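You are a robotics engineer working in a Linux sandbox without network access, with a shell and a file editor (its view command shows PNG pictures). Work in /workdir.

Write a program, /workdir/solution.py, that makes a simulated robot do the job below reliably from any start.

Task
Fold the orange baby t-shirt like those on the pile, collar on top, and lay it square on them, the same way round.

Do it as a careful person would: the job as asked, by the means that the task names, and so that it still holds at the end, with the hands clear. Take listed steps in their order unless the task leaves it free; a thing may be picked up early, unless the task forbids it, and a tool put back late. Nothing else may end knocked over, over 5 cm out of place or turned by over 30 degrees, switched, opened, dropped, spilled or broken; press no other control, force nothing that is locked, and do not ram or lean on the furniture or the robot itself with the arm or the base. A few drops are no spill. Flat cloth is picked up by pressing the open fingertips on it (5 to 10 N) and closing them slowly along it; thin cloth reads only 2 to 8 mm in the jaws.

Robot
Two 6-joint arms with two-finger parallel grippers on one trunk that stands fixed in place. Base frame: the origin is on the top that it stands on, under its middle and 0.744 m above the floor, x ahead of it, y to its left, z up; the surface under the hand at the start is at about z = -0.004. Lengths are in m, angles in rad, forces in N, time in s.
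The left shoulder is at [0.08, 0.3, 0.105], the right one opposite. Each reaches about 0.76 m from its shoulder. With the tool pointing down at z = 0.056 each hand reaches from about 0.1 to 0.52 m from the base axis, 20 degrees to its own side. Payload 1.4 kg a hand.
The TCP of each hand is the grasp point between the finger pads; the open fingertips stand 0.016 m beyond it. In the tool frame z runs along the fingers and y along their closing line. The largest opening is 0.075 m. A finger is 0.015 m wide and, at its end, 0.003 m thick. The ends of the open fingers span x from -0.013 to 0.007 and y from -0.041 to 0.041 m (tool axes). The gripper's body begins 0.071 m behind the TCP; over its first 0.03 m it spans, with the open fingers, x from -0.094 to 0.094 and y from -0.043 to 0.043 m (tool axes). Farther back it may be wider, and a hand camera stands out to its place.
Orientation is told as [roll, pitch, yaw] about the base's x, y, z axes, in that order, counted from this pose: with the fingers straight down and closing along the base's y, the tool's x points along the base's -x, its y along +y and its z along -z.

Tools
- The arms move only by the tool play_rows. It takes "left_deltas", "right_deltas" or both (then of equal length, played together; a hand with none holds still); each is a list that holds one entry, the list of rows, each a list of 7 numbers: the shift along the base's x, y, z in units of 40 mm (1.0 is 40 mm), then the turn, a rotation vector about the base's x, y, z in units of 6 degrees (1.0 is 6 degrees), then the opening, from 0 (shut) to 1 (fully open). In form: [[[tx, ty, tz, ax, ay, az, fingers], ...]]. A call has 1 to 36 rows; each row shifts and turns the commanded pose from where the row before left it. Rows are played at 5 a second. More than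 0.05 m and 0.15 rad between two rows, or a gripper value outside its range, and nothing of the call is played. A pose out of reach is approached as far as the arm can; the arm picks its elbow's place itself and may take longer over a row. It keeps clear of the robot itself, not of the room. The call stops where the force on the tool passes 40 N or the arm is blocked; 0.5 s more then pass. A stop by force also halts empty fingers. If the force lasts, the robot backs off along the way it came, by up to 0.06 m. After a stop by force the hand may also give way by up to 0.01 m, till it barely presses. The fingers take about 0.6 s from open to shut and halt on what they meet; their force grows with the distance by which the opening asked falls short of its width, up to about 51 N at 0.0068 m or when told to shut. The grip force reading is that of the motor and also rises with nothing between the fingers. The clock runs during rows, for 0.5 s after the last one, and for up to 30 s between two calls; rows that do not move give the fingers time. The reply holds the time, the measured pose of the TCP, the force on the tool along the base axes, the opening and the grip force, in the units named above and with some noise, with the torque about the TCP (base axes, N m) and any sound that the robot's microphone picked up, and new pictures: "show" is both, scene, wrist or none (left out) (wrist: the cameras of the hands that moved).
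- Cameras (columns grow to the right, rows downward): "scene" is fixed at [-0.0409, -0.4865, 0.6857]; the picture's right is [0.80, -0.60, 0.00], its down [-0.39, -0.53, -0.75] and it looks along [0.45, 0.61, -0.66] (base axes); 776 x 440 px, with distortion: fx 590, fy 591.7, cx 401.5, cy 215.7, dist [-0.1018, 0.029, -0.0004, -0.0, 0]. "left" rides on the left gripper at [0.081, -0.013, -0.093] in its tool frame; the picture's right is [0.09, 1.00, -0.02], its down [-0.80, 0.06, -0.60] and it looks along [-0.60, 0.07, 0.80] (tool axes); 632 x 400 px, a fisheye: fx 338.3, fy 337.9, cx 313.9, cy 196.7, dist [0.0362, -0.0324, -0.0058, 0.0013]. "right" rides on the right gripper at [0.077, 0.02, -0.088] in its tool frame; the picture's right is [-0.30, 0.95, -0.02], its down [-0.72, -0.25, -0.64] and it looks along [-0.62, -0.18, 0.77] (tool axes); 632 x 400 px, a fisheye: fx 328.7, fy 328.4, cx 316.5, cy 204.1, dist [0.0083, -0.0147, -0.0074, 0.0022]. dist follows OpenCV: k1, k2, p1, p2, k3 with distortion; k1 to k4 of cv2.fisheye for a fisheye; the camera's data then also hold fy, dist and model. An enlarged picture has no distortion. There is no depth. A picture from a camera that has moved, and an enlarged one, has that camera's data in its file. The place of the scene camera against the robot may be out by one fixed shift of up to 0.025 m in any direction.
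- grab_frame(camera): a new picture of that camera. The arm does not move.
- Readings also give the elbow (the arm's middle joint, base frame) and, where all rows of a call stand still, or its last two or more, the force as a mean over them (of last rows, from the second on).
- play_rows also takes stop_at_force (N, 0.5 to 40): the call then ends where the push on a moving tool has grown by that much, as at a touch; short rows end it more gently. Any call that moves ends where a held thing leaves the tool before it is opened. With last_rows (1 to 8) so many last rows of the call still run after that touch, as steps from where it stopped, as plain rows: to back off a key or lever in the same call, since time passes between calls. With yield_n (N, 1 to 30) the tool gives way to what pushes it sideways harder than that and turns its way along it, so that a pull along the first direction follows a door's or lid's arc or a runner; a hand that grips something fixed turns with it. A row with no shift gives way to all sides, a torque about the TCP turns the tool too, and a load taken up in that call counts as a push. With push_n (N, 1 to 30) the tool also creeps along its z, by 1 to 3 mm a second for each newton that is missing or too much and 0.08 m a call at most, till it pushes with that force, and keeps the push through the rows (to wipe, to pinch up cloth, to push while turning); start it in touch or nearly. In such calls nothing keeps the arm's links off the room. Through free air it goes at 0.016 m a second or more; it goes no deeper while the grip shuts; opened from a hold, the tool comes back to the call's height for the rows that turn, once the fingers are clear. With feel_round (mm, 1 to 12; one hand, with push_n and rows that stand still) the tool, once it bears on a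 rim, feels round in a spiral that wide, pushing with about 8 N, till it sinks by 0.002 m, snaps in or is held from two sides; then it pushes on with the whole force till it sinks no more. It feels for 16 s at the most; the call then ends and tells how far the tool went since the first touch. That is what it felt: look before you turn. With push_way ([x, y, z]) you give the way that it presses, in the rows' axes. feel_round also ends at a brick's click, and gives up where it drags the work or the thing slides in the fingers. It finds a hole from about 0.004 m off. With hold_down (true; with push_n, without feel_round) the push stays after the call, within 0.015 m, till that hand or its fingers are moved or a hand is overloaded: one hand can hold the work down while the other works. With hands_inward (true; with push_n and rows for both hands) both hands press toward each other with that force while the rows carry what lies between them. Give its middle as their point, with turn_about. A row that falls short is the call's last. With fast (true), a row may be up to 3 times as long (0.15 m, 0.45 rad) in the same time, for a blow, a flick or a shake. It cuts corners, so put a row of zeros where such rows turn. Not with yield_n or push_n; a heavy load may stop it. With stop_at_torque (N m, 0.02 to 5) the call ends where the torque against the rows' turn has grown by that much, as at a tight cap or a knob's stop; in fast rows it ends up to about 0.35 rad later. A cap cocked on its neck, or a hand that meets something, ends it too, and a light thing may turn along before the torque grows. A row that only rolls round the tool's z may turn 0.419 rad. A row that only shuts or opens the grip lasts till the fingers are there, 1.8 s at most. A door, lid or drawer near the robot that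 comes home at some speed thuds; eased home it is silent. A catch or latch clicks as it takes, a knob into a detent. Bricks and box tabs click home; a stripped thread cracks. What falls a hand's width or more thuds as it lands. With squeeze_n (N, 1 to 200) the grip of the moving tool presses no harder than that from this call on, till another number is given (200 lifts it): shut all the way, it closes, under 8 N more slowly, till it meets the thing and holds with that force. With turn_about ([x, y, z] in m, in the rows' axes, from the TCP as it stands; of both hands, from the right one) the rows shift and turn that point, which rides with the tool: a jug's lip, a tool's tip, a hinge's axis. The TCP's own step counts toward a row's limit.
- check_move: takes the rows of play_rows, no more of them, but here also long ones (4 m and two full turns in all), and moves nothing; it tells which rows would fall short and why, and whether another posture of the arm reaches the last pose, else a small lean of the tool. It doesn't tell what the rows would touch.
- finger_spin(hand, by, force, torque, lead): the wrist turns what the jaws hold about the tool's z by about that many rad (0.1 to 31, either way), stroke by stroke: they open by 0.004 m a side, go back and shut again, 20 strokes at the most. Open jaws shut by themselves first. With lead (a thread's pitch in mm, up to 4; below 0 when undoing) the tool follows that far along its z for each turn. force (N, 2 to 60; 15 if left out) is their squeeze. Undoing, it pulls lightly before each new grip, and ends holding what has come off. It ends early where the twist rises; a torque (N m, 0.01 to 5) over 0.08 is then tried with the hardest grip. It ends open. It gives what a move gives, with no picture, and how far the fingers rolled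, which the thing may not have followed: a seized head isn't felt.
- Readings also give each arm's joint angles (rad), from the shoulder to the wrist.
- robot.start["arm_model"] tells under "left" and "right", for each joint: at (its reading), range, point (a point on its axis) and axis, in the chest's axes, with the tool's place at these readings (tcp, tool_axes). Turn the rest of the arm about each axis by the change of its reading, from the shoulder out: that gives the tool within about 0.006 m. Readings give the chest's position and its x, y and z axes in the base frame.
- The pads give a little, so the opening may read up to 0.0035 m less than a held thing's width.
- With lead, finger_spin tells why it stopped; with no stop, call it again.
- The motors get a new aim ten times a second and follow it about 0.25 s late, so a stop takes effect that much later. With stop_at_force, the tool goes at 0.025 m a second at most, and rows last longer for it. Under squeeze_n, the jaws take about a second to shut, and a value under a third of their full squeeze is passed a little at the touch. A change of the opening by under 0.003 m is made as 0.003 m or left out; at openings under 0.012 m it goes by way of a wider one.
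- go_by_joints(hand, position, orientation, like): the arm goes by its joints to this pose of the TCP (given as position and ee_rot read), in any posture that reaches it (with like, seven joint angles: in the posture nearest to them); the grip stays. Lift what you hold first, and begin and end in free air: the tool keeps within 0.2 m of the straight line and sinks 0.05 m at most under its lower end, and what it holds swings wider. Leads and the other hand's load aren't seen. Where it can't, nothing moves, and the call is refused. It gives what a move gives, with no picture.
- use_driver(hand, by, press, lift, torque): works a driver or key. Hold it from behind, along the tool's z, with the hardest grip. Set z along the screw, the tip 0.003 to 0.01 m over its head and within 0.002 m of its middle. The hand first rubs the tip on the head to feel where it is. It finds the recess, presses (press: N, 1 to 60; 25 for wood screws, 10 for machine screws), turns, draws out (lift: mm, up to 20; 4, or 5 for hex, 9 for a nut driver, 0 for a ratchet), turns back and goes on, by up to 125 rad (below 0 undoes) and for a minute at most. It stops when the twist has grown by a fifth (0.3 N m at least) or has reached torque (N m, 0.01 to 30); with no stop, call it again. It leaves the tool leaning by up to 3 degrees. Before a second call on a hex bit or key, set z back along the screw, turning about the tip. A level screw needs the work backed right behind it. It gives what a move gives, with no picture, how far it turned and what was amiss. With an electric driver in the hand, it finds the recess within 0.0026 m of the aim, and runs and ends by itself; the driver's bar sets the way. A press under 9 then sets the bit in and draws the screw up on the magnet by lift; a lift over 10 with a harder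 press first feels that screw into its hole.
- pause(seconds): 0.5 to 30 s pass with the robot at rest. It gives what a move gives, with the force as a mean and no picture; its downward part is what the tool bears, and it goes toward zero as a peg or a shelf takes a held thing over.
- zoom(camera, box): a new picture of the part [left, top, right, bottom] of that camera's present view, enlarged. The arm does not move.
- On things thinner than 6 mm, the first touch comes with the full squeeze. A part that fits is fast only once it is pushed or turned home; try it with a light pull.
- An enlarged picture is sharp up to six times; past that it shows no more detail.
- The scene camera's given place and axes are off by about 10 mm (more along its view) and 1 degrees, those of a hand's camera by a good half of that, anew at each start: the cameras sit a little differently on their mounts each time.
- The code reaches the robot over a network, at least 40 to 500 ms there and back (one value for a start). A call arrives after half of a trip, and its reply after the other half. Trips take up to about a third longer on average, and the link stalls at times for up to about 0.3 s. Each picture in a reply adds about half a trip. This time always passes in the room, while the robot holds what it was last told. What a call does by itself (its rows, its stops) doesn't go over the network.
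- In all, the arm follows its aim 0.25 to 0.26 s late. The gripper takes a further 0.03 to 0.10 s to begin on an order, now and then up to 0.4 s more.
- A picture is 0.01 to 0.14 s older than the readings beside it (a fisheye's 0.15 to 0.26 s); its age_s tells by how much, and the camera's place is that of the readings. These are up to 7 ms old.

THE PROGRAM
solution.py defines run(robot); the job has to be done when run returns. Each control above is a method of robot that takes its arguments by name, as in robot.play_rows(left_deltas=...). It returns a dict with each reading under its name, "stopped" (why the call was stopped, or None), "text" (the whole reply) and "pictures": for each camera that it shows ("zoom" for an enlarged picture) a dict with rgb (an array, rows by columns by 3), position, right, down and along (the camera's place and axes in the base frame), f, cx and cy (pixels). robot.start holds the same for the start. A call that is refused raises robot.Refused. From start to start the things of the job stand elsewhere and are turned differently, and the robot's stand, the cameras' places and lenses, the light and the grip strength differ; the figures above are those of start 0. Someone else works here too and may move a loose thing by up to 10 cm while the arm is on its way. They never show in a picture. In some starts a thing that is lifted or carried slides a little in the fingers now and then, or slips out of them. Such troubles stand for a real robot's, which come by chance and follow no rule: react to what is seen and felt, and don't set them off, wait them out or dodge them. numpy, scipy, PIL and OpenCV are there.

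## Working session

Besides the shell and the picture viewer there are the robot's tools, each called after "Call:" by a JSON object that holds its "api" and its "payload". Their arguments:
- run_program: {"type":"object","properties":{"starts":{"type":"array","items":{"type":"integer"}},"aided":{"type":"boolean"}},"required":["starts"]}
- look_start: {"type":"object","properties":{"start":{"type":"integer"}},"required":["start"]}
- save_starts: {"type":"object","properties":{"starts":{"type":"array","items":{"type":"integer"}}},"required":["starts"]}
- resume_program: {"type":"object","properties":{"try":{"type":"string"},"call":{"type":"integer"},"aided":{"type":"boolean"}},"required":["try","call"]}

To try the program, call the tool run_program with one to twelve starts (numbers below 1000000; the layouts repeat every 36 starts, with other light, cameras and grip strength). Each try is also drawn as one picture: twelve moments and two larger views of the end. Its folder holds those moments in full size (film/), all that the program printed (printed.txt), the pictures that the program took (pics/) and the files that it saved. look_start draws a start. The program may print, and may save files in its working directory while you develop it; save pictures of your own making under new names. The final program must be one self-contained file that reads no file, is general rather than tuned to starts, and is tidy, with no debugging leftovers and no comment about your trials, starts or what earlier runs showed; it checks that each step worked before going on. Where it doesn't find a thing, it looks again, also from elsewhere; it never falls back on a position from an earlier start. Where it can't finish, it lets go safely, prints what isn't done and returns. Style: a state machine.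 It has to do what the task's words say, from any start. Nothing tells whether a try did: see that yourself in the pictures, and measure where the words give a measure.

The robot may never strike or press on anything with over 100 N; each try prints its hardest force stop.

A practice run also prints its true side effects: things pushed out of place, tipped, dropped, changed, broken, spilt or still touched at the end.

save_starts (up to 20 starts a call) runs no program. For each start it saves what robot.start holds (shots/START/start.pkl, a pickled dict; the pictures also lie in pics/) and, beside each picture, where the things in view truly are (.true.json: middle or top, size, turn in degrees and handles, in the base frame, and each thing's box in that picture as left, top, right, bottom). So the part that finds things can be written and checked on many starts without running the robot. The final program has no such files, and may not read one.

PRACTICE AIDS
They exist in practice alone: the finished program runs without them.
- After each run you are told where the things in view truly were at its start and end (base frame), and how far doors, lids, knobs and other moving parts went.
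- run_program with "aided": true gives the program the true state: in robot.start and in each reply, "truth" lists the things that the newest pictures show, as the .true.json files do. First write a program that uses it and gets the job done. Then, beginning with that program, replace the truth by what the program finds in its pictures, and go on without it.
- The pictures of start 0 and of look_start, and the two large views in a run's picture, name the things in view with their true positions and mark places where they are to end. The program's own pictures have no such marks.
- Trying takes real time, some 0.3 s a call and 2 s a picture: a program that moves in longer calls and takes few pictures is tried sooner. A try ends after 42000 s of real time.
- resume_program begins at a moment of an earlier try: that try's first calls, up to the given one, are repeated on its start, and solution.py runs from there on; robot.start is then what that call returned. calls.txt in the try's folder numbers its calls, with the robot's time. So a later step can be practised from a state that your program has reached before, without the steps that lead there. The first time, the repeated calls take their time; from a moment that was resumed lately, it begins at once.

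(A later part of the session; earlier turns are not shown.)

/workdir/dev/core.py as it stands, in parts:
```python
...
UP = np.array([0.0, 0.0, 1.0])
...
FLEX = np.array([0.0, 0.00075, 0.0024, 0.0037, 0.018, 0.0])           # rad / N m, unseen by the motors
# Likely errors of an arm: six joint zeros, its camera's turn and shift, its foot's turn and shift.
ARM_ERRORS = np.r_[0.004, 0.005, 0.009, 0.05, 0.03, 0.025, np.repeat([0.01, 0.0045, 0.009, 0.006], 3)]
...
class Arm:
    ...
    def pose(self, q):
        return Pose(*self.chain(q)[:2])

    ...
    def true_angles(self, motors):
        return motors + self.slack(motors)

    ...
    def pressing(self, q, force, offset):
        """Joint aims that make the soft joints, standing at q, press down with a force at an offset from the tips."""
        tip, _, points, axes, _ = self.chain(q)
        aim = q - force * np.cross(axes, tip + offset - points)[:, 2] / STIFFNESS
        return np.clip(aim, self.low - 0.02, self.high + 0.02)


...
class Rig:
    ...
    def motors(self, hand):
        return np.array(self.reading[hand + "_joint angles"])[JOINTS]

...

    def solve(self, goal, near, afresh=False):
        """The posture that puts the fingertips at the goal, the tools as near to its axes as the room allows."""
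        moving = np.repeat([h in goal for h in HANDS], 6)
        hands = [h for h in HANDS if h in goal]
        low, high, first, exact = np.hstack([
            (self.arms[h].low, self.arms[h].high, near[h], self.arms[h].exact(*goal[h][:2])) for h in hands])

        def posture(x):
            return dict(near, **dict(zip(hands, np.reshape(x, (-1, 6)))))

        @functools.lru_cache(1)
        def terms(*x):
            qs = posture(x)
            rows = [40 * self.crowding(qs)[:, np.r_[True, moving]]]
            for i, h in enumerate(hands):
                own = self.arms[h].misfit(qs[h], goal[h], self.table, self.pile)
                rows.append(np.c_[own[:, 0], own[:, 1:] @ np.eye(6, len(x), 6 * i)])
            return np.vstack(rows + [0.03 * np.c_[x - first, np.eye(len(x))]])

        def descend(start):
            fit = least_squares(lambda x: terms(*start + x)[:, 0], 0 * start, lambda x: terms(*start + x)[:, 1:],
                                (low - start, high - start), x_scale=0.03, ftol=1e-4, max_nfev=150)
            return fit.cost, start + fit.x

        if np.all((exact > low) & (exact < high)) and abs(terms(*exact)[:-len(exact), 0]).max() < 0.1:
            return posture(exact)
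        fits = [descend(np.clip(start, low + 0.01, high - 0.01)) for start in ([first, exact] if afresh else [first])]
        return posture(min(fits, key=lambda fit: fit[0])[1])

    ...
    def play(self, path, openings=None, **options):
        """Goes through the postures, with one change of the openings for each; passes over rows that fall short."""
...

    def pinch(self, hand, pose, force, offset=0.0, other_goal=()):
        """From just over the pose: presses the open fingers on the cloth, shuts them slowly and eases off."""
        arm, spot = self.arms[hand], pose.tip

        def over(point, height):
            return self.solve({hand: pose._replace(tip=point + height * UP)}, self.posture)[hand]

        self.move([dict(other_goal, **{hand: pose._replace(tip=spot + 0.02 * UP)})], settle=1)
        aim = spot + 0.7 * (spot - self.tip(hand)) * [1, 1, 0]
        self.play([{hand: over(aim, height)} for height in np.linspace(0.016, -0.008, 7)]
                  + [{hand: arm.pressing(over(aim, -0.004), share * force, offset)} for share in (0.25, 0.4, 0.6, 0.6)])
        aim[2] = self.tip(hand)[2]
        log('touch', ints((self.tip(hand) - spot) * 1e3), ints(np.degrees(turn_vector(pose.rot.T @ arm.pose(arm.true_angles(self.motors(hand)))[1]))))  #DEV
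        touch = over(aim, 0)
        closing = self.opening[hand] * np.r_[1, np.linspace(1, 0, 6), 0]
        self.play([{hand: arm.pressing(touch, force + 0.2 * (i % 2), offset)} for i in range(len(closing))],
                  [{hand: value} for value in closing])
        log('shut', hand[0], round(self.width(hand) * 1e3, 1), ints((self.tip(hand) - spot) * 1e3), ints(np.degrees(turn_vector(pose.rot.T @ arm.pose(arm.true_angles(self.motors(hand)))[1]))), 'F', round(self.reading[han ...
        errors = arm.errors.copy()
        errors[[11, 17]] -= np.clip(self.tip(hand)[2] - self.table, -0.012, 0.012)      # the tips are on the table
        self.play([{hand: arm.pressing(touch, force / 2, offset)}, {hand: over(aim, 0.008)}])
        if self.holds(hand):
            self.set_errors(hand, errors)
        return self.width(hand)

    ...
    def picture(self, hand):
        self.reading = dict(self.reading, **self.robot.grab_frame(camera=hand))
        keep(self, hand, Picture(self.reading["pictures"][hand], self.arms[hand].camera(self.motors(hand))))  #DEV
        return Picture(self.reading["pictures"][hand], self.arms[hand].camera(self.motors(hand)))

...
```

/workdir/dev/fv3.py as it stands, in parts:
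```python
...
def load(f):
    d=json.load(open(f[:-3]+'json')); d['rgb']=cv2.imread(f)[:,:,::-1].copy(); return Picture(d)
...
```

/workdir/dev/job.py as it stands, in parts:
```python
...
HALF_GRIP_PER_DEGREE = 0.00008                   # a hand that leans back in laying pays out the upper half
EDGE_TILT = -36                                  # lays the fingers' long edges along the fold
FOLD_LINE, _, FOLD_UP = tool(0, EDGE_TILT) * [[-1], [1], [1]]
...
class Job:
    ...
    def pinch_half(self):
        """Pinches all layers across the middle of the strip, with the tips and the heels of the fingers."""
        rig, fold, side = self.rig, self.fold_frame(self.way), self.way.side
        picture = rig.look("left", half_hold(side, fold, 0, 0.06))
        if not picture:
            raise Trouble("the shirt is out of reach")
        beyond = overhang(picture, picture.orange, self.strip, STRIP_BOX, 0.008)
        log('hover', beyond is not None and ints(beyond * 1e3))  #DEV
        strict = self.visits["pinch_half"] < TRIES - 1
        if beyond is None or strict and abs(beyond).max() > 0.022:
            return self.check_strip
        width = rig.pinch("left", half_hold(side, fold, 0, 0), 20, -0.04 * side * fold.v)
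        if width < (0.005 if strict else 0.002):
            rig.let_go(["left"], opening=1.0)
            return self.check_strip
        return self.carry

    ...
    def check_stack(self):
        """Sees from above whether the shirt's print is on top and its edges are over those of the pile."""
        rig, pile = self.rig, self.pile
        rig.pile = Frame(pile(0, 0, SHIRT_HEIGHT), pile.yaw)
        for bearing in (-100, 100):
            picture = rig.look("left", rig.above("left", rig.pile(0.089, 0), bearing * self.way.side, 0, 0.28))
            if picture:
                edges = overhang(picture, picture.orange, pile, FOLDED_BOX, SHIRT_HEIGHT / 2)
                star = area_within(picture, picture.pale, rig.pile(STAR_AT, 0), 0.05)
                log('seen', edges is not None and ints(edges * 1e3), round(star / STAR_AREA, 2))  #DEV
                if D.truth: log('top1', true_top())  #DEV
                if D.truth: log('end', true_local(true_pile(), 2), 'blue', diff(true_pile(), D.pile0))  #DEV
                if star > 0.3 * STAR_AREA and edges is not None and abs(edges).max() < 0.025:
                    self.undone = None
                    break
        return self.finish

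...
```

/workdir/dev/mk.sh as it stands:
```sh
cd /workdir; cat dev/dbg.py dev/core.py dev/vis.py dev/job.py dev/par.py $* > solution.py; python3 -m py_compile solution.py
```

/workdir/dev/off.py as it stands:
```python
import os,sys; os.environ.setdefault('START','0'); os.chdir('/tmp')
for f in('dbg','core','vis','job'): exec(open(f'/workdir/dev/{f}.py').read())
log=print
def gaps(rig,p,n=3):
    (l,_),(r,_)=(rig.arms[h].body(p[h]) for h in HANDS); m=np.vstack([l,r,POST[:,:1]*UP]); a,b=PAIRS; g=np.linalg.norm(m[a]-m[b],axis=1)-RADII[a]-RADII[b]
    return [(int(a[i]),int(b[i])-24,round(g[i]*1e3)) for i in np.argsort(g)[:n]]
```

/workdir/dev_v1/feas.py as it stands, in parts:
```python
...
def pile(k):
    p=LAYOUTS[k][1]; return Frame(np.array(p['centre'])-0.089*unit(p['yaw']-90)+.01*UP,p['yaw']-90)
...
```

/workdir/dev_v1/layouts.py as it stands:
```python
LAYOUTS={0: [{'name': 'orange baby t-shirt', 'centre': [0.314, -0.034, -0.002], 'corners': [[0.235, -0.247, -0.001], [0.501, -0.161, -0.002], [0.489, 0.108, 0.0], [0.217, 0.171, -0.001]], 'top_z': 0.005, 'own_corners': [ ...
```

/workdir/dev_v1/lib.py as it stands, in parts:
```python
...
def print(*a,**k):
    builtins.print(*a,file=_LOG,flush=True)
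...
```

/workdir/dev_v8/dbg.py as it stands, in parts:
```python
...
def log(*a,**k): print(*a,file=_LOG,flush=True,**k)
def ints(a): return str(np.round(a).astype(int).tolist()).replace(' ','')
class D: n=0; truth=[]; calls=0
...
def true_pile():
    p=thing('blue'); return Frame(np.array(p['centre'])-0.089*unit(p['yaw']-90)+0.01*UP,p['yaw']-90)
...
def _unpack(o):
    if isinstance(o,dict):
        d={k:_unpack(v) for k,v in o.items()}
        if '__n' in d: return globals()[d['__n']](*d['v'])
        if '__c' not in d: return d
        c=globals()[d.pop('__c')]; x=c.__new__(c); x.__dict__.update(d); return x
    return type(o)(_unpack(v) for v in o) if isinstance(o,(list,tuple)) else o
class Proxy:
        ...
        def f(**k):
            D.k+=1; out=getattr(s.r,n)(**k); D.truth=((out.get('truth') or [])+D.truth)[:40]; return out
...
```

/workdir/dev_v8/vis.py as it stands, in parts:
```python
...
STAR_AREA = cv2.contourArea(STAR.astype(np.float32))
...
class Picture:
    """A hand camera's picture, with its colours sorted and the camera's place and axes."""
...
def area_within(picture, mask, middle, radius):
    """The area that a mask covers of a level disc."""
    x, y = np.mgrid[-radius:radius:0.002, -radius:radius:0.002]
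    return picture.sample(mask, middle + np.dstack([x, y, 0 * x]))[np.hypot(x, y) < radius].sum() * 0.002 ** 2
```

View /workdir/dev/m.png

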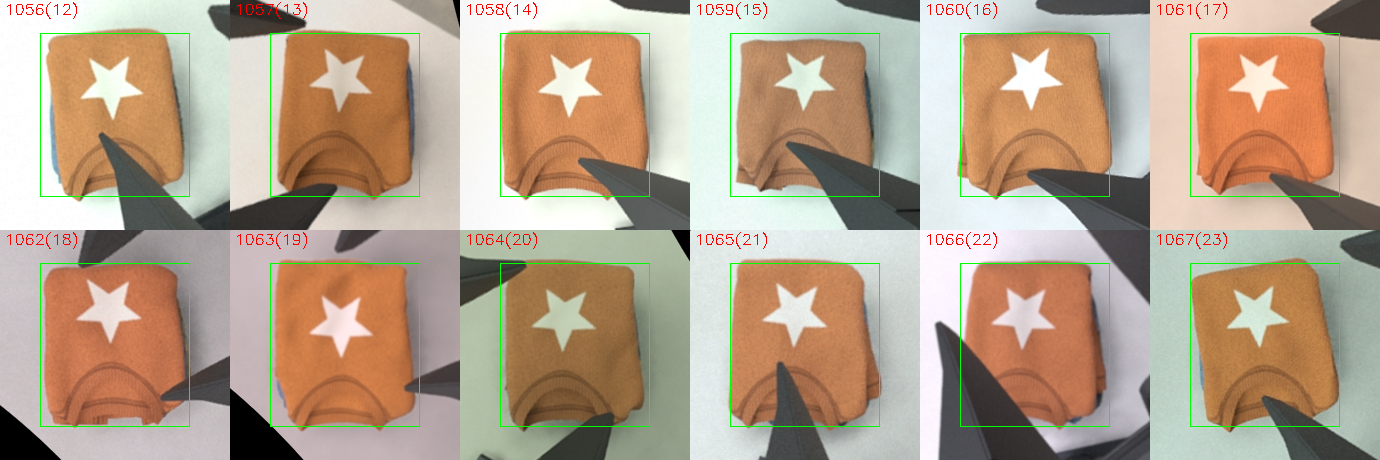

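```bash
cd /workdir && cat > dev/fill.py <<'E'
import sys,glob,json
exec(open('/workdir/dev/off.py').read()); exec(open('/workdir/dev/layouts.py').read())
out=[]
for d0 in sorted([d for r in sys.argv[1].split(',') for d in glob.glob(f'/workdir/runs/{r}*')],key=lambda p:int(p.split('start')[-1])):
    k=int(d0.split('start')[-1]); f=sorted(glob.glob(d0+'/pics/*_left.png'))[-1]; d=json.load(open(f[:-3]+'json')); d['rgb']=cv2.imread(f)[:,:,::-1].copy(); c=Picture(d); D.truth=LAYOUTS[k%36]; P=true_pile()
    out.append((round(area_within(c,c.blue,P(.089,0),.13)*1e6),k))
print(sorted(out)[::-1][:20])
E
python3 dev/fill.py 061,062,065,066,067
```

```text
[(1900, 1084), (532, 1047), (480, 1083), (272, 1037), (240, 1032), (228, 1091), (224, 1057), (220, 1056), (200, 1050), (148, 1069), (148, 1039), (140, 1077), (92, 1044), (72, 1054), (64, 1048), (52, 1059), (40, 1067), (36, 1085), (24, 1066), (20, 1063)]
```

```bash
cd /workdir && python3 - <<'E'
p='dev/job.py'; s=open(p).read()
s=s.replace("if width < (0.005 if strict else 0.002):","if width < (FULL_PINCH if strict else 0.002):")
s=s.replace("EDGE_TILT = -36 ","FULL_PINCH = 0.0057                              # the least that the jaws read with the whole fold in them\nEDGE_TILT = -36 ")
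s=s.replace("""                log('seen', edges is not None and ints(edges * 1e3), round(star / STAR_AREA, 2))  #DEV
""","""                uncovered = area_within(picture, picture.blue, pile(0.089, 0), 0.13)
                log('seen', edges is not None and ints(edges * 1e3), round(star / STAR_AREA, 2), round(uncovered * 1e6))  #DEV
""")
s=s.replace("if star > 0.3 * STAR_AREA and edges is not None and abs(edges).max() < 0.025:","if star > 0.3 * STAR_AREA and uncovered < 0.0015 and edges is not None and abs(edges).max() < 0.025:")
open(p,'w').write(s)
E
cat dev/lg.sh; for d in runs/069_*; do echo $d; grep -hE '^(touch|shut|ease|calib)' $d/log.txt 2>/dev/null | cut -c1-130; done | head -90; ls runs/069_start* | head -20
```

```text
for d in $(ls -d /workdir/runs/$1_start${2:-*} | sort -t t -k3 -n); do k=${d##*start}; echo "== $k ($((k%36)))"; grep -v '^   \.\|^  File\|^    \|^$\|Traceback' $d/log.txt | grep -v "${SKIP:-^calib\|^pile\|^shirt}" | sed 's/, /,/g; s/  */ /g' | uniq -w 60 | cut -c1-${W:-170}; done
runs/069_start1048
calib [4. 2. 5. 1. 2. 0. 1. 0.] size 0.986 [ 0.1 -0.1 -0.3 -5.3 -2.6 -0.3] [-0.1  0.   0.1  1.7  0.5 -0.5]
touch [2,-1,4] [0,-1,0]
shut l 4.4 [2,2,4] [0,-1,0] F 8
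touch [0,0,-1] [0,-11,0]
shut r 2.9 [-2,-3,-3] [0,-11,1] F 8
touch [-4,-2,8] [-5,0,-2]
shut l 7.4 [-26,11,4] [1,0,1] F 19
touch [-3,-2,4] [-4,0,-2]
shut l 8.4 [-21,7,-1] [1,0,0] F 19
touch [-3,-2,2] [-2,0,1]
shut l 8.0 [-18,9,1] [3,1,3] F 21
runs/069_start1080
calib [0. 1. 2. 2. 3. 0. 3. 2.] size 1.002 [-0.   0.   0.  -1.1  0.  -1.6] [ 0.1 -0.1 -0.2 -4.1  0.6 -0.6]
touch [0,1,-2] [0,-1,0]
shut l 3.4 [0,3,-3] [-1,-1,0] F 6
touch [1,0,4] [-1,-18,1]
shut r 2.9 [-2,-2,3] [0,-17,0] F 8
touch [1,1,0] [0,0,-1]
shut l 7.6 [-11,7,-2] [-3,0,-4] F 22
touch [1,-1,3] [0,0,0]
shut l 7.1 [-10,5,1] [-3,1,-2] F 20
touch [0,-1,1] [0,0,-2]
shut l 7.6 [-11,7,-2] [-4,0,-5] F 22
touch [1,-3,5] [1,1,0]
shut l 7.1 [-11,4,3] [-2,1,-1] F 20
touch [0,-1,2] [0,0,-1]
shut l 7.1 [-13,5,-1] [-3,0,-3] F 21
touch [1,-1,4] [0,1,0]
shut l 7.3 [-10,6,1] [-3,0,-2] F 19
runs/069_start1082
calib [3. 1. 3. 1. 1. 3. 4. 3.] size 0.989 [-0.  -0.1 -0.2 -4.4 -1.2  2.8] [-0.1 -0.  -0.1 -1.4 -0.7  0.3]
touch [1,-1,2] [0,-1,1]
shut l 3.2 [1,1,2] [0,-1,0] F 7
touch [2,1,4] [-1,-20,0]
shut r 3.0 [1,-1,3] [0,-19,-1] F 7
touch [-1,-4,6] [-2,0,0]
shut l 8.0 [-21,7,2] [3,0,2] F 20
touch [-2,-3,3] [-1,0,0]
shut l 6.7 [-18,6,0] [3,0,1] F 19
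touch [-2,-1,1] [1,0,2]
shut l 31.5 [-9,4,0] [3,1,4] F 20
touch [-3,-1,2] [0,0,1]
shut l 27.0 [-11,2,0] [3,0,1] F 19
runs/069_start1084
calib [3. 1. 2. 2. 2. 1. 3. 2.] size 0.996 [ 0.1 -0.1 -0.2 -5.5 -2.6 -0.4] [-0.1  0.   0.1  1.6  0.6 -0.2]
touch [3,-1,2] [0,-1,0]
shut l 3.5 [3,1,1] [0,-1,0] F 6
touch [-2,-1,-4] [0,-10,0]
shut r 2.8 [-2,-2,-6] [0,-9,0] F 10
touch [-2,-2,7] [-5,0,-1]
shut l 8.0 [-23,11,2] [0,1,1] F 22
touch [-3,-2,4] [-3,0,-1]
shut l 6.6 [-18,8,0] [1,0,1] F 19
touch [-3,-2,1] [-1,0,2]
shut l 7.7 [-13,7,1] [2,1,4] F 19
touch [-2,-1,1] [-1,0,0]
shut l 7.7 [-11,4,-1] [1,0,0] F 19
touch [-3,-1,1] [0,0,1]
shut l 8.0 [-10,5,0] [3,0,2] F 20
touch [-3,0,1] [0,0,1]
shut l 7.7 [-10,4,0] [2,0,2] F 21
runs/069_start1086
calib [5. 0. 5. 4. 4. 1. 6. 2.] size 0.995 [ 0.  -0.  -0.1 -0.3  0.6 -0.1] [-0.  -0.   0.   1.4 -1.6 -0. ]
touch [2,0,1] [0,-1,1]
shut l 3.2 [1,1,0] [0,-1,1] F 7
touch [-2,2,-1] [-1,-12,0]
shut r 3.2 [-3,1,-2] [0,-12,0] F 8
touch [0,-4,2] [-1,-1,1]
shut l 6.7 [-9,4,1] [1,0,3] F 20
touch [-2,-3,2] [0,0,1]
shut l 6.7 [-7,1,0] [2,0,2] F 17
touch [-2,-4,1] [0,0,1]
shut l 16.4 [-7,2,0] [2,1,3] F 21
touch [1,-6,2] [-1,0,0]
shut l 6.7 [-5,-1,0] [1,0,1] F 19
touch [0,-5,1] [0,0,1]
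shut l 19.5 [-4,0,0] [1,0,2] F 17
touch [-1,-3,2] [0,-1,0]
shut l 7.3 [-5,2,0] [1,0,1] F 21
runs/069_start434
calib [2. 1. 2. 3. 1. 1. 4. 2.] size 0.982 [-0.  -0.1 -0.2 -4.4 -1.3  2.5] [-0.1 -0.1 -0.1 -1.3 -0.7  0.5]
touch [3,-1,4] [1,-1,0]
shut l 3.2 [1,2,4] [0,-1,0] F 8
touch [-3,-1,4] [-1,-17,-1]
shut r 3.1 [-4,-3,3] [0,-16,-1] F 9
touch [-2,-3,6] [-3,0,0]
shut l 6.2 [-22,8,2] [3,0,2] F 19
touch [-2,-2,3] [0,0,1]
shut l 7.3 [-16,5,1] [3,0,2] F 21
runs/069_start1048:
00_survey_right.pkl
00_survey_right.png
01_survey_right.pkl
01_survey_right.png
02_survey_right.pkl
02_survey_right.png
03_survey_right.pkl
03_survey_right.png
04_survey_left.pkl
04_survey_left.png
05_survey_left.pkl
05_survey_left.png
06_survey_left.pkl
06_survey_left.png
07_survey_left.pkl
07_survey_left.png
08_survey_left.pkl
08_survey_left.png
09_pinch_side_left.pkl
```

```bash
cd /workdir && cat dev/dbg.py | head -80; ls runs/069_start1084 | grep -v '^[0-9]'; cat dev/off.py
```

```text
import traceback,os,time,pickle,numpy as np,cv2
_LOG=open('log.txt','a'); np.set_printoptions(suppress=True,linewidth=170)
def log(*a,**k): print(*a,file=_LOG,flush=True,**k)
def ints(a): return str(np.round(a).astype(int).tolist()).replace(' ','')
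class D: n=0; truth=[]; calls=0
def start_no():
    try: return int(os.getcwd().split('start')[-1].split('_')[0])
    except ValueError: return int(os.environ['START'])
def logcall(b,path):
    r=b.reading; D.calls=D.k; save_state()
    if r['stopped'] or any('reach' in k for k in r): log('   !! call',r['stopped'],[(k[:5],r[k]) for k in r if 'reach' in k])
    log('   .',D.calls,r['time_s'],*[(h[0],np.round((b.tip(h)-b.aim(h)[0])*1e3).astype(int).tolist(),round(r[h+'_ft_force'][2]),round(b.width(h)*1e3,1)) for h in path],*[r[k] for k in r if 'sound' in k])
def snap(b,tag,cams=('scene',)):
    for c in cams:
        r=b.robot.grab_frame(camera=c); D.truth=(r.get('truth') or [])+D.truth; pic=r['pictures'][c]
        cv2.imwrite(f'{D.n:02d}_{tag}_{c}.png',pic['rgb'][:,:,::-1])
        pickle.dump(dict(pic=pic,truth=r.get('truth'),r={k:v for k,v in b.reading.items() if k!='pictures'}),open(f'{D.n:02d}_{tag}_{c}.pkl','wb'))
    D.n+=1
def thing(name): return [t for t in D.truth if name in t['name']][0]
def true_shirt():
    o=thing('orange'); n=np.array(o['neck']); c=np.array(o['own_corners']); return Frame(np.r_[n[:2],o['centre'][2]-0.002],heading((c[0]+c[1])/2-n))
def true_pile():
    p=thing('blue'); return Frame(np.array(p['centre'])-0.089*unit(p['yaw']-90)+0.01*UP,p['yaw']-90)
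def true_local(F,n=3):
    o=thing('orange'); return ints(F.local(o['own_corners']+[o['neck']])[:,:n]*1e3)
def keep(b,h,p):
    r=b.reading; D.truth=(r.get('truth') or [])+D.truth
    pickle.dump(dict(pic=r['pictures'][h],pose=(p.place,p.axes),table=b.table,truth=r.get('truth'),motors=b.motors(h)),open(f'{D.n:02d}_{D.tag}_{h}.pkl','wb')); cv2.imwrite(f'{D.n:02d}_{D.tag}_{h}.png',p.rgb[:,:,::-1]); D.n+=1
def diff(A,B): return ints([*B.local(A.origin)*1e3,A.yaw-B.yaw])
D.tag='v'
def _pack(o):
    if isinstance(o,dict): return {k:_pack(v) for k,v in o.items() if k not in ('pictures','robot')}
    if hasattr(o,'_fields'): return {'__n':type(o).__name__,'v':_pack(list(o))}
    if isinstance(o,(list,tuple)): return type(o)(_pack(v) for v in o)
    if hasattr(o,'__self__'): return {'__m':o.__name__}
    if type(o).__name__ in globals() and hasattr(o,'__dict__'): return {'__c':type(o).__name__,**_pack(o.__dict__)}
    return None if callable(o) else o
def _unpack(o):
    if isinstance(o,dict):
        d={k:_unpack(v) for k,v in o.items()}
        if '__n' in d: return globals()[d['__n']](*d['v'])
        if '__c' not in d: return d
        c=globals()[d.pop('__c')]; x=c.__new__(c); x.__dict__.update(d); return x
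    return type(o)(_unpack(v) for v in o) if isinstance(o,(list,tuple)) else o
class Proxy:
    def __init__(s,r): s.r=r; s.start=r.start; s.Refused=r.Refused; D.k=0
    def __getattr__(s,n):
        def f(**k):
            D.k+=1; out=getattr(s.r,n)(**k); D.truth=((out.get('truth') or [])+D.truth)[:40]; return out
        return f
def save_state():
    if getattr(D,'job',None): D.states[D.k]=(_pack(D.job),D.truth[:12],_pack(D.pile0))
D.states={}
def load_state(robot,run,call):
    j,D.truth,p=pickle.load(open(f'/workdir/runs/{run}/states.pkl','rb'))[call]; D.pile0=_unpack(p); j=_unpack(j); j.rig.robot=robot; j.visits=Counter(j.visits); j.resume=getattr(j,j.resume['__m']); D.job=j; D.k=call; return j
def dev_run(main,robot):
    D.truth=robot.start.get('truth') or []
    try:
        try: D.pile0=D.truth and true_pile()
        except IndexError: D.pile0=None
        main(Proxy(robot))
    except Exception:
        import traceback; log('?? '+traceback.format_exc())
    pickle.dump(D.states,open('states.pkl','wb'))
def variant(name):
    for i in range(999):
        try: os.close(os.open(f'/tmp/variant_{name}_{i}',os.O_CREAT|os.O_EXCL)); return i
        except FileExistsError: pass
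def zoom_at(b,h,c,tag,half=.14,flip=True):
    p=Picture(b.robot.grab_frame(camera=h)['pictures'][h],b.arms[h].camera(b.motors(h))); u,v=p.pixels(c[None])[0]; w=330*half/np.linalg.norm(c-p.place)
    box=[int(np.clip(x,0,m)) for x,m in zip((u-w,v-.63*w,u+w,v+.63*w),(632,400,632,400))]
    if box[2]-box[0]<20 or box[3]-box[1]<20: return
    r=b.robot.zoom(camera=h,box=box); k=-1 if flip else 1; cv2.imwrite(f'{D.n:02d}_{tag}.png',r['pictures']['zoom']['rgb'][::k,::k,::-1]); D.n+=1
def side_view(b,P,tag='side'):
    c=P(.089,0,.015); a=heading(c-b.arms['right'].foot); d=max(.2,np.linalg.norm(c-b.arms['right'].foot)-.62)
    b.travel({'right':(c-d*unit(a)+.10*UP,tool(a,70))},{'right':1.}); zoom_at(b,'right',c,tag)
def watch(b,P):
    c=P(.07,0,.05); a=heading(c-np.array([.3,-.3,0])); a+=np.clip(P.yaw+90-a,-12,25); d=max(.3,np.linalg.norm(c-b.arms['right'].foot)-.45)
    b.travel({'right':Pose(c-d*unit(a)+.08*UP,tool(a,60))},{'right':1.}); zoom_at(b,'right',c,'w',.17)
def true_top(): return ints([(thing('orange')['top_z']-D.pile0.origin[2])*1e3,(thing('orange')['centre'][2]-D.pile0.origin[2])*1e3]) if D.pile0 else ''
calls.txt
film
film.png
log.txt
pics
printed.txt
solution.py
states.pkl
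import os,sys; os.environ.setdefault('START','0'); os.chdir('/tmp')
for f in('dbg','core','vis','job'): exec(open(f'/workdir/dev/{f}.py').read())
log=print
def gaps(rig,p,n=3):
    (l,_),(r,_)=(rig.arms[h].body(p[h]) for h in HANDS); m=np.vstack([l,r,POST[:,:1]*UP]); a,b=PAIRS; g=np.linalg.norm(m[a]-m[b],axis=1)-RADII[a]-RADII[b]
    return [(int(a[i]),int(b[i])-24,round(g[i]*1e3)) for i in np.argsort(g)[:n]]
```

```bash
cd /workdir && cat > /tmp/jt.py <<'E'
exec(open('/workdir/dev/off.py').read())
for run in ('069_start1084','069_start1080'):
    S=pickle.load(open(f'/workdir/runs/{run}/states.pkl','rb')); print(run); n=0
    for k,(j,_,_) in S.items():
        j=_unpack(j); r=j.rig
        if j.visits.get('pinch_half',0)<1: continue
        a=r.arms['left']; q=a.true_angles(r.motors('left')); t=a.pose(q).tip
        if t[2]-r.table>.035: continue
        print(k,'q',np.degrees(q).round(1),'q-aim',np.degrees(q-r.posture['left']).round(1),'tip',ints(t*1e3),'op',r.opening['left'],'F',ints(r.reading['left_ft_force'])); n+=1
        if n>=12: break
    print('lo',np.degrees(a.low).round(),'hi',np.degrees(a.high).round())
E
python3 /tmp/jt.py
```

```text
069_start1084
67 q [ 61.5  49.   72.6  78.5 122.4 -39.9] q-aim [ 0.5 -1.1  1.9 -0.6  1.   0.8] tip [323,44,15] op 1.0 F [-1,2,0]
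68 q [ 60.7  53.7  67.2  80.8 120.  -43.8] q-aim [ 0.7 -4.7 -1.5  6.4  6.  -0.9] tip [327,37,-1] op 1.0 F [0,-1,16]
69 q [ 61.1  53.6  69.2  83.8 116.1 -43.8] q-aim [ 0.7 -5.1 -1.8 12.2  5.8 -1.3] tip [307,50,-5] op 0.0 F [-1,-2,22]
70 q [ 61.   53.   69.3  82.4 120.2 -42.2] q-aim [ 0.3  1.3  0.5  3.3 -1.4 -1.1] tip [319,49,2] op 0.0 F [0,-1,2]
71 q [ 61.   52.5  69.4  80.9 122.  -41.9] q-aim [ 0.3  1.1  0.3  1.8  0.4 -0.8] tip [326,44,3] op 1.0 F [1,-1,1]
79 q [ 61.5  47.1  75.5  78.7 121.1 -40.7] q-aim [ 0.4 -0.7  1.1 -0.4  0.9  0.7] tip [315,52,15] op 1.0 F [-2,3,-1]
80 q [ 60.9  51.4  71.8  80.  118.4 -44.2] q-aim [ 0.7 -4.3 -1.   6.9  5.1 -0.9] tip [316,48,-4] op 1.0 F [-1,-1,14]
81 q [ 61.   51.5  72.9  82.4 115.4 -43.5] q-aim [ 0.5 -4.9 -1.6 13.1  5.3 -0.8] tip [301,58,-7] op 0.0 F [0,-1,19]
82 q [ 60.9  51.1  73.2  82.2 118.  -43.2] q-aim [ 0.2  1.4  0.3  3.1 -1.7 -1.1] tip [308,60,-2] op 0.0 F [0,-1,1]
83 q [ 60.9  50.6  73.2  80.7 119.8 -43.1] q-aim [ 0.2  1.2  0.3  1.6  0.  -0.9] tip [315,56,1] op 1.0 F [1,-2,0]
91 q [ 61.7  44.5  79.5  78.7 119.6 -40.2] q-aim [ 0.4 -1.3  1.5 -0.4  0.8  0.6] tip [303,64,17] op 1.0 F [-3,2,0]
92 q [ 61.   49.9  75.2  80.1 116.6 -44.6] q-aim [ 0.7 -4.1 -1.1  5.9  5.7 -0.6] tip [304,59,-6] op 1.0 F [0,-1,14]
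lo [-144.  -85.   28.  -90.    3. -115.] hi [170. 114. 171.  79. 172. 114.]
069_start1080
70 q [ 37.7  23.3 111.7  35.   56.1 106.3] q-aim [ 0.5 -0.  -1.2  1.3  0.8 -0.9] tip [290,-44,18] op 1.0 F [-1,-1,0]
71 q [ 36.9  25.9 114.7  29.5  54.9 108.3] q-aim [-0.1 -3.6 -2.8 -2.8 -6.7  0.8] tip [291,-41,-4] op 1.0 F [2,-2,14]
72 q [ 36.9  26.1 115.1  32.7  53.8 108.3] q-aim [ -0.1  -5.   -3.8  -2.9 -12.1   0.3] tip [279,-35,-7] op 0.0 F [0,0,22]
73 q [ 36.7  25.7 114.3  32.3  53.1 107.1] q-aim [-0.3  1.   0.3  1.  -2.2  0.2] tip [283,-39,1] op 0.0 F [-1,0,1]
74 q [ 36.7  25.7 114.3  32.   53.4 107. ] q-aim [-0.3  1.2  0.4  0.4 -1.8  0. ] tip [285,-39,3] op 1.0 F [0,1,1]
82 q [ 37.4  21.4 115.9  33.4  55.9 105. ] q-aim [ 0.2 -0.2 -0.1  0.6  0.7 -1.2] tip [278,-33,15] op 1.0 F [0,-1,1]
83 q [ 37.1  24.1 117.5  28.5  54.8 106.7] q-aim [-0.1 -4.  -2.3 -1.7 -7.   0.5] tip [281,-35,-2] op 1.0 F [2,1,13]
84 q [ 37.   24.4 117.5  32.   53.7 106.5] q-aim [ -0.2  -4.8  -3.4  -1.4 -12.6   0.3] tip [269,-29,-3] op 0.0 F [0,1,20]
85 q [ 36.9  23.7 117.5  31.8  52.9 106.3] q-aim [-0.3  0.6  1.1  0.8 -2.2  0.1] tip [270,-31,3] op 0.0 F [-1,0,2]
86 q [ 37.   23.7 117.3  31.1  53.3 106.3] q-aim [-0.2  0.8  1.1 -0.2 -1.8  0.1] tip [273,-33,1] op 1.0 F [0,0,0]
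94 q [ 38.3  18.5 119.2  32.2  56.4 106.7] q-aim [ 0.5 -0.7  0.   0.9  1.1 -0.8] tip [266,-29,16] op 1.0 F [0,1,1]
95 q [ 37.8  22.1 120.6  27.5  54.9 109.1] q-aim [ 0.1 -4.  -2.5 -3.4 -6.5  0.6] tip [269,-31,-3] op 1.0 F [3,-1,13]
lo [-145.  -85.   28.  -86.    5. -116.] hi [170. 115. 172.  83. 175. 113.]
```

```bash
cd /workdir && python3 - <<'E'
p='dev/core.py'; s=open(p).read()
s=s.replace("def solve(self, goal, near, afresh=False):","def solve(self, goal, near, afresh=False, play=0.0):")
s=s.replace("(self.arms[h].low, self.arms[h].high, near[h],","(self.arms[h].low, self.arms[h].high + play, near[h],")
s=s.replace("def pinch(self, hand, pose, force, offset=0.0, other_goal=()):","def pinch(self, hand, pose, force, offset=0.0, play=0.0, other_goal=()):")
s=s.replace("""        def over(point, height):
            return self.solve({hand: pose._replace(tip=point + height * UP)}, self.posture)[hand]
""","""        def over(point, height, pressed=False):
            return self.solve({hand: pose._replace(tip=point + height * UP)}, self.posture, play=pressed * play)[hand]
""")
s=s.replace("""        self.play([{hand: over(aim, height)} for height in np.linspace(0.016, -0.008, 7)]
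                  + [{hand: arm.pressing(over(aim, -0.004), share * force, offset)} for share in (0.25, 0.4, 0.6, 0.6)])
""","""        touch = over(aim, -0.004, pressed=True)
        self.play([{hand: over(aim, height)} for height in np.linspace(0.016, -0.008, 7)]
                  + [{hand: arm.pressing(touch, share * force, offset)} for share in (0.25, 0.4, 0.6, 0.6)])
""")
s=s.replace("        touch = over(aim, 0)\n","        touch = over(aim, 0, pressed=True)\n")
s=s.replace("# Likely errors of an arm","WRIST_PLAY = np.array([0.0, 0.0, 0.0, 0.085, 0.0, 0.0])               # a press may bend it so far past its aims' range\n# Likely errors of an arm")
open(p,'w').write(s)
p='dev/job.py'; s=open(p).read()
s=s.replace("20, -0.04 * side * fold.v)","20, -0.04 * side * fold.v, WRIST_PLAY)")
open(p,'w').write(s)
E
bash dev/mk.sh; diff dev/core.py dev_v8/core.py | head -50
for d in runs/05[3-9]_* runs/06[0349]_*; do [ -f $d/log.txt ] && echo "$(( ${d##*start} % 36 )) $(grep -m1 '^calib' $d/log.txt | sed 's/.*size [0-9.]* \[//; s/\].*//' | awk '{print $4}')"; done | sort -k2 -n | awk '!s[$1]++' | tr '\n' ';'
```

```text
80d79
< WRIST_PLAY = np.array([0.0, 0.0, 0.0, 0.085, 0.0, 0.0])               # a press may bend it so far past its aims' range
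277c276
<     def solve(self, goal, near, afresh=False, play=0.0):
---
>     def solve(self, goal, near, afresh=False):
282c281
<             (self.arms[h].low, self.arms[h].high + play, near[h], self.arms[h].exact(*goal[h][:2])) for h in hands])
---
>             (self.arms[h].low, self.arms[h].high, near[h], self.arms[h].exact(*goal[h][:2])) for h in hands])
398c397
<     def pinch(self, hand, pose, force, offset=0.0, play=0.0, other_goal=()):
---
>     def pinch(self, hand, pose, force, offset=0.0, other_goal=()):
402,403c401,402
<         def over(point, height, pressed=False):
<             return self.solve({hand: pose._replace(tip=point + height * UP)}, self.posture, play=pressed * play)[hand]
---
>         def over(point, height):
>             return self.solve({hand: pose._replace(tip=point + height * UP)}, self.posture)[hand]
407d405
<         touch = over(aim, -0.004, pressed=True)
409c407
<                   + [{hand: arm.pressing(touch, share * force, offset)} for share in (0.25, 0.4, 0.6, 0.6)])
---
>                   + [{hand: arm.pressing(over(aim, -0.004), share * force, offset)} for share in (0.25, 0.4, 0.6, 0.6)])
411,412c409
<         log('touch', ints((self.tip(hand) - spot) * 1e3), ints(np.degrees(turn_vector(pose.rot.T @ arm.pose(arm.true_angles(self.motors(hand)))[1]))))  #DEV
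<         touch = over(aim, 0, pressed=True)
---
>         touch = over(aim, 0)
4 -5.5;2 -4.4;24 -3.4;15 -2.7;16 -2.5;11 -2.4;1 -1.9;13 -1.8;0 -1.1;10 -1.1;20 -1.1;6 -0.3;22 -0.2;23 0.2;28 0.9;19 1.2;21 1.2;12 1.7;31 1.7;3 2.4;5 2.6;18 2.7;7 2.8;14 3.7;
```

Call:
{"api": "run_program", "payload": {"starts": [794,830,866,796,832,868,904,816,807,808,803,793], "aided": true}}

```text
start 794: the program ran to its end; ended at 178 s after 90 calls; force stops 0; side effects: none; picture: runs/070_start794/film.png
truly, at the start (base frame, m): orange baby t-shirt middle [0.316, 0.09, -0.007], its own corners (two of the hem, then the upper outer ends) [[0.502, -0.04, -0.007], [0.494, 0.23, -0.005], [0.223, 0.297, -0.006], [0.234, -0.121, -0.006]], the middle of its top edge [0.155, 0.086, -0.007], 100% lying open; folded blue baby t-shirt middle [0.418, 0.556, 0.041], turned 107.0 degrees; folded yellow baby t-shirt middle [0.416, 0.545, 0.021], turned 108.0 degrees; folded green baby t-shirt middle [0.419, 0.553, 0.001], turned 105.0 degrees
truly, at the end (base frame, m): orange baby t-shirt middle [0.429, 0.56, 0.063], its own corners (two of the hem, then the upper outer ends) [[0.357, 0.511, 0.064], [0.338, 0.56, 0.06], [0.442, 0.512, 0.06], [0.375, 0.584, 0.066]], the middle of its top edge [0.339, 0.548, 0.061], 28% lying open
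The shirt is folded and lies on the pile.

start 830: the program ran to its end; ended at 160 s after 90 calls; force stops 0; side effects: none; picture: runs/070_start830/film.png
truly, at the start (base frame, m): orange baby t-shirt middle [0.316, 0.09, -0.007], its own corners (two of the hem, then the upper outer ends) [[0.502, -0.04, -0.007], [0.494, 0.23, -0.005], [0.223, 0.297, -0.006], [0.234, -0.121, -0.006]], the middle of its top edge [0.155, 0.086, -0.007], 100% lying open; folded blue baby t-shirt middle [0.418, 0.556, 0.041], turned 107.0 degrees; folded yellow baby t-shirt middle [0.416, 0.545, 0.021], turned 108.0 degrees; folded green baby t-shirt middle [0.419, 0.553, 0.001], turned 105.0 degrees
truly, at the end (base frame, m): orange baby t-shirt middle [0.429, 0.557, 0.063], its own corners (two of the hem, then the upper outer ends) [[0.355, 0.514, 0.064], [0.34, 0.561, 0.062], [0.448, 0.53, 0.06], [0.379, 0.583, 0.065]], the middle of its top edge [0.34, 0.54, 0.063], 27% lying open
The shirt is folded and lies on the pile.

start 866: the program ran to its end; ended at 167 s after 90 calls; force stops 0; side effects: none; picture: runs/070_start866/film.png
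truly, at the start (base frame, m): orange baby t-shirt middle [0.316, 0.09, -0.007], its own corners (two of the hem, then the upper outer ends) [[0.502, -0.04, -0.007], [0.494, 0.23, -0.005], [0.223, 0.297, -0.006], [0.234, -0.121, -0.006]], the middle of its top edge [0.155, 0.086, -0.007], 100% lying open; folded blue baby t-shirt middle [0.418, 0.556, 0.041], turned 107.0 degrees; folded yellow baby t-shirt middle [0.416, 0.545, 0.021], turned 108.0 degrees; folded green baby t-shirt middle [0.419, 0.553, 0.001], turned 105.0 degrees
truly, at the end (base frame, m): orange baby t-shirt middle [0.423, 0.557, 0.063], its own corners (two of the hem, then the upper outer ends) [[0.35, 0.511, 0.065], [0.326, 0.56, 0.061], [0.439, 0.507, 0.061], [0.381, 0.581, 0.064]], the middle of its top edge [0.337, 0.545, 0.061], 27% lying open
The shirt is folded and lies on the pile.

start 796: the program ran to its end; ended at 168 s after 90 calls; force stops 0; side effects: none; picture: runs/070_start796/film.png
truly, at the start (base frame, m): orange baby t-shirt middle [0.348, -0.004, -0.006], its own corners (two of the hem, then the upper outer ends) [[0.526, -0.144, -0.006], [0.534, 0.125, -0.004], [0.266, 0.207, -0.005], [0.254, -0.211, -0.005]], the middle of its top edge [0.187, 0.001, -0.006], 100% lying open; folded blue baby t-shirt middle [0.397, 0.419, 0.042], turned 105.0 degrees; folded yellow baby t-shirt middle [0.394, 0.409, 0.022], turned 106.0 degrees; folded green baby t-shirt middle [0.398, 0.416, 0.002], turned 104.0 degrees
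truly, at the end (base frame, m): orange baby t-shirt middle [0.407, 0.418, 0.064], its own corners (two of the hem, then the upper outer ends) [[0.334, 0.366, 0.06], [0.32, 0.429, 0.06], [0.414, 0.379, 0.061], [0.355, 0.448, 0.066]], the middle of its top edge [0.317, 0.399, 0.056], 28% lying open; folded blue baby t-shirt middle [0.397, 0.419, 0.042], turned 105.0 degrees; folded yellow baby t-shirt middle [0.394, 0.409, 0.022], turned 106.0 degrees; folded green baby t-shirt middle [0.398, 0.416, 0.002], turned 104.0 degrees
The shirt is folded and lies on the pile.

start 832: the program ran to its end; ended at 159 s after 93 calls; force stops 0; side effects: none; picture: runs/070_start832/film.png
truly, at the start (base frame, m): orange baby t-shirt middle [0.348, -0.004, -0.006], its own corners (two of the hem, then the upper outer ends) [[0.526, -0.144, -0.006], [0.534, 0.125, -0.004], [0.266, 0.207, -0.005], [0.254, -0.211, -0.005]], the middle of its top edge [0.187, 0.001, -0.006], 100% lying open; folded blue baby t-shirt middle [0.397, 0.419, 0.042], turned 105.0 degrees; folded yellow baby t-shirt middle [0.394, 0.409, 0.022], turned 106.0 degrees; folded green baby t-shirt middle [0.398, 0.416, 0.002], turned 104.0 degrees
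truly, at the end (base frame, m): orange baby t-shirt middle [0.41, 0.418, 0.064], its own corners (two of the hem, then the upper outer ends) [[0.335, 0.385, 0.065], [0.317, 0.415, 0.063], [0.445, 0.388, 0.061], [0.366, 0.431, 0.065]], the middle of its top edge [0.324, 0.4, 0.066], 27% lying open; folded blue baby t-shirt middle [0.397, 0.419, 0.042], turned 105.0 degrees; folded yellow baby t-shirt middle [0.394, 0.409, 0.022], turned 106.0 degrees; folded green baby t-shirt middle [0.398, 0.416, 0.002], turned 104.0 degrees
The shirt is folded and lies on the pile.

start 868: the program ran to its end; ended at 168 s after 90 calls; force stops 0; side effects: none; picture: runs/070_start868/film.png
truly, at the start (base frame, m): orange baby t-shirt middle [0.348, -0.004, -0.006], its own corners (two of the hem, then the upper outer ends) [[0.526, -0.144, -0.006], [0.534, 0.125, -0.004], [0.266, 0.207, -0.005], [0.254, -0.211, -0.005]], the middle of its top edge [0.187, 0.001, -0.006], 100% lying open; folded blue baby t-shirt middle [0.397, 0.419, 0.042], turned 105.0 degrees; folded yellow baby t-shirt middle [0.394, 0.409, 0.022], turned 106.0 degrees; folded green baby t-shirt middle [0.398, 0.416, 0.002], turned 104.0 degrees
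truly, at the end (base frame, m): orange baby t-shirt middle [0.403, 0.417, 0.064], its own corners (two of the hem, then the upper outer ends) [[0.325, 0.376, 0.063], [0.312, 0.433, 0.064], [0.425, 0.396, 0.062], [0.35, 0.441, 0.066]], the middle of its top edge [0.317, 0.395, 0.064], 28% lying open; folded yellow baby t-shirt middle [0.394, 0.409, 0.022], turned 106.0 degrees
The shirt is folded and lies on the pile.

start 904: the program ran to its end; ended at 169 s after 90 calls; force stops 0; side effects: none; picture: runs/070_start904/film.png
truly, at the start (base frame, m): orange baby t-shirt middle [0.348, -0.004, -0.006], its own corners (two of the hem, then the upper outer ends) [[0.526, -0.144, -0.006], [0.534, 0.125, -0.004], [0.266, 0.207, -0.005], [0.254, -0.211, -0.005]], the middle of its top edge [0.187, 0.001, -0.006], 100% lying open; folded blue baby t-shirt middle [0.397, 0.419, 0.042], turned 105.0 degrees; folded yellow baby t-shirt middle [0.394, 0.409, 0.022], turned 106.0 degrees; folded green baby t-shirt middle [0.398, 0.416, 0.002], turned 104.0 degrees
truly, at the end (base frame, m): orange baby t-shirt middle [0.407, 0.417, 0.063], its own corners (two of the hem, then the upper outer ends) [[0.334, 0.367, 0.062], [0.319, 0.418, 0.062], [0.436, 0.391, 0.061], [0.364, 0.432, 0.065]], the middle of its top edge [0.317, 0.402, 0.064], 28% lying open
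The shirt is folded and lies on the pile.

start 816: the program ran to its end; ended at 167 s after 96 calls; force stops 0; side effects: none; picture: runs/070_start816/film.png
truly, at the start (base frame, m): orange baby t-shirt middle [0.258, 0.062, -0.001], its own corners (two of the hem, then the upper outer ends) [[0.361, -0.139, -0.001], [0.48, 0.102, 0.001], [0.272, 0.289, 0.0], [0.086, -0.086, 0.0]], the middle of its top edge [0.113, 0.134, -0.002], 100% lying open; folded blue baby t-shirt middle [0.559, 0.287, 0.047], turned 16.0 degrees; folded yellow baby t-shirt middle [0.555, 0.288, 0.027], turned 17.0 degrees; folded green baby t-shirt middle [0.562, 0.283, 0.007], turned 15.0 degrees
truly, at the end (base frame, m): orange baby t-shirt middle [0.572, 0.269, 0.069], its own corners (two of the hem, then the upper outer ends) [[0.511, 0.326, 0.063], [0.576, 0.35, 0.063], [0.532, 0.255, 0.066], [0.596, 0.309, 0.072]], the middle of its top edge [0.547, 0.363, 0.059], 29% lying open; folded blue baby t-shirt middle [0.559, 0.287, 0.047], turned 16.0 degrees; folded yellow baby t-shirt middle [0.555, 0.288, 0.027], turned 17.0 degrees; folded green baby t-shirt middle [0.562, 0.283, 0.007], turned 15.0 degrees
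The shirt is folded and lies on the pile.

start 807: the program ran to its end; ended at 160 s after 90 calls; force stops 0; side effects: none; picture: runs/070_start807/film.png
truly, at the start (base frame, m): orange baby t-shirt middle [0.321, 0.013, -0.001], its own corners (two of the hem, then the upper outer ends) [[0.544, -0.024, -0.001], [0.422, 0.216, 0.001], [0.148, 0.16, 0.0], [0.337, -0.213, 0.0]], the middle of its top edge [0.177, -0.059, -0.001], 100% lying open; folded blue baby t-shirt middle [0.257, 0.374, 0.047], turned 61.0 degrees; folded yellow baby t-shirt middle [0.253, 0.373, 0.027], turned 62.0 degrees; folded green baby t-shirt middle [0.261, 0.374, 0.007], turned 59.0 degrees
truly, at the end (base frame, m): orange baby t-shirt middle [0.271, 0.37, 0.069], its own corners (two of the hem, then the upper outer ends) [[0.192, 0.396, 0.068], [0.213, 0.443, 0.067], [0.252, 0.336, 0.068], [0.247, 0.425, 0.071]], the middle of its top edge [0.195, 0.411, 0.067], 28% lying open; folded blue baby t-shirt middle [0.257, 0.374, 0.047], turned 61.0 degrees; folded yellow baby t-shirt middle [0.253, 0.373, 0.027], turned 62.0 degrees; folded green baby t-shirt middle [0.261, 0.374, 0.007], turned 59.0 degrees
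The shirt is folded and lies on the pile.

start 808: the program ran to its end; ended at 164 s after 90 calls; force stops 0; side effects: none; picture: runs/070_start808/film.png
truly, at the start (base frame, m): orange baby t-shirt middle [0.243, 0.023, -0.002], its own corners (two of the hem, then the upper outer ends) [[0.369, -0.165, -0.002], [0.46, 0.088, 0.0], [0.231, 0.249, -0.001], [0.09, -0.144, -0.001]], the middle of its top edge [0.092, 0.077, -0.003], 100% lying open; folded blue baby t-shirt middle [0.258, 0.385, 0.046], turned 50.0 degrees; folded yellow baby t-shirt middle [0.254, 0.383, 0.026], turned 51.0 degrees; folded green baby t-shirt middle [0.262, 0.383, 0.006], turned 48.0 degrees
truly, at the end (base frame, m): orange baby t-shirt middle [0.264, 0.384, 0.068], its own corners (two of the hem, then the upper outer ends) [[0.199, 0.424, 0.071], [0.213, 0.457, 0.065], [0.234, 0.355, 0.066], [0.254, 0.426, 0.069]], the middle of its top edge [0.199, 0.445, 0.066], 28% lying open; folded blue baby t-shirt middle [0.258, 0.385, 0.046], turned 50.0 degrees; folded yellow baby t-shirt middle [0.254, 0.383, 0.026], turned 51.0 degrees
The shirt is folded and lies on the pile.

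start 803: the program ran to its end; ended at 173 s after 91 calls; force stops 0; side effects: none; picture: runs/070_start803/film.png
truly, at the start (base frame, m): orange baby t-shirt middle [0.373, 0.111, -0.004], its own corners (two of the hem, then the upper outer ends) [[0.553, -0.027, -0.005], [0.557, 0.242, -0.002], [0.289, 0.322, -0.004], [0.282, -0.096, -0.004]], the middle of its top edge [0.212, 0.114, -0.005], 100% lying open; folded blue baby t-shirt middle [0.328, 0.557, 0.043], turned 51.0 degrees; folded yellow baby t-shirt middle [0.324, 0.555, 0.023], turned 52.0 degrees; folded green baby t-shirt middle [0.332, 0.555, 0.003], turned 49.0 degrees
truly, at the end (base frame, m): orange baby t-shirt middle [0.338, 0.551, 0.066], its own corners (two of the hem, then the upper outer ends) [[0.269, 0.584, 0.063], [0.299, 0.624, 0.059], [0.317, 0.506, 0.063], [0.321, 0.615, 0.069]], the middle of its top edge [0.263, 0.614, 0.055], 28% lying open
The shirt is folded and lies on the pile.

start 793: the program ran to its end; ended at 177 s after 90 calls; force stops 0; side effects: none; picture: runs/070_start793/film.png
truly, at the start (base frame, m): orange baby t-shirt middle [0.322, 0.052, -0.004], its own corners (two of the hem, then the upper outer ends) [[0.476, -0.114, -0.004], [0.526, 0.15, -0.002], [0.275, 0.274, -0.004], [0.197, -0.137, -0.003]], the middle of its top edge [0.164, 0.082, -0.005], 100% lying open; folded blue baby t-shirt middle [0.359, 0.402, 0.044], turned 67.0 degrees; folded yellow baby t-shirt middle [0.355, 0.406, 0.024], turned 68.0 degrees; folded green baby t-shirt middle [0.362, 0.408, 0.004], turned 66.0 degrees
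truly, at the end (base frame, m): orange baby t-shirt middle [0.362, 0.401, 0.065], its own corners (two of the hem, then the upper outer ends) [[0.272, 0.399, 0.064], [0.291, 0.476, 0.067], [0.339, 0.362, 0.066], [0.342, 0.437, 0.065]], the middle of its top edge [0.283, 0.434, 0.061], 28% lying open; folded blue baby t-shirt middle [0.359, 0.402, 0.044], turned 67.0 degrees; folded yellow baby t-shirt middle [0.355, 0.406, 0.024], turned 68.0 degrees; folded green baby t-shirt middle [0.362, 0.408, 0.004], turned 66.0 degrees
The shirt is folded and lies on the pile.
```

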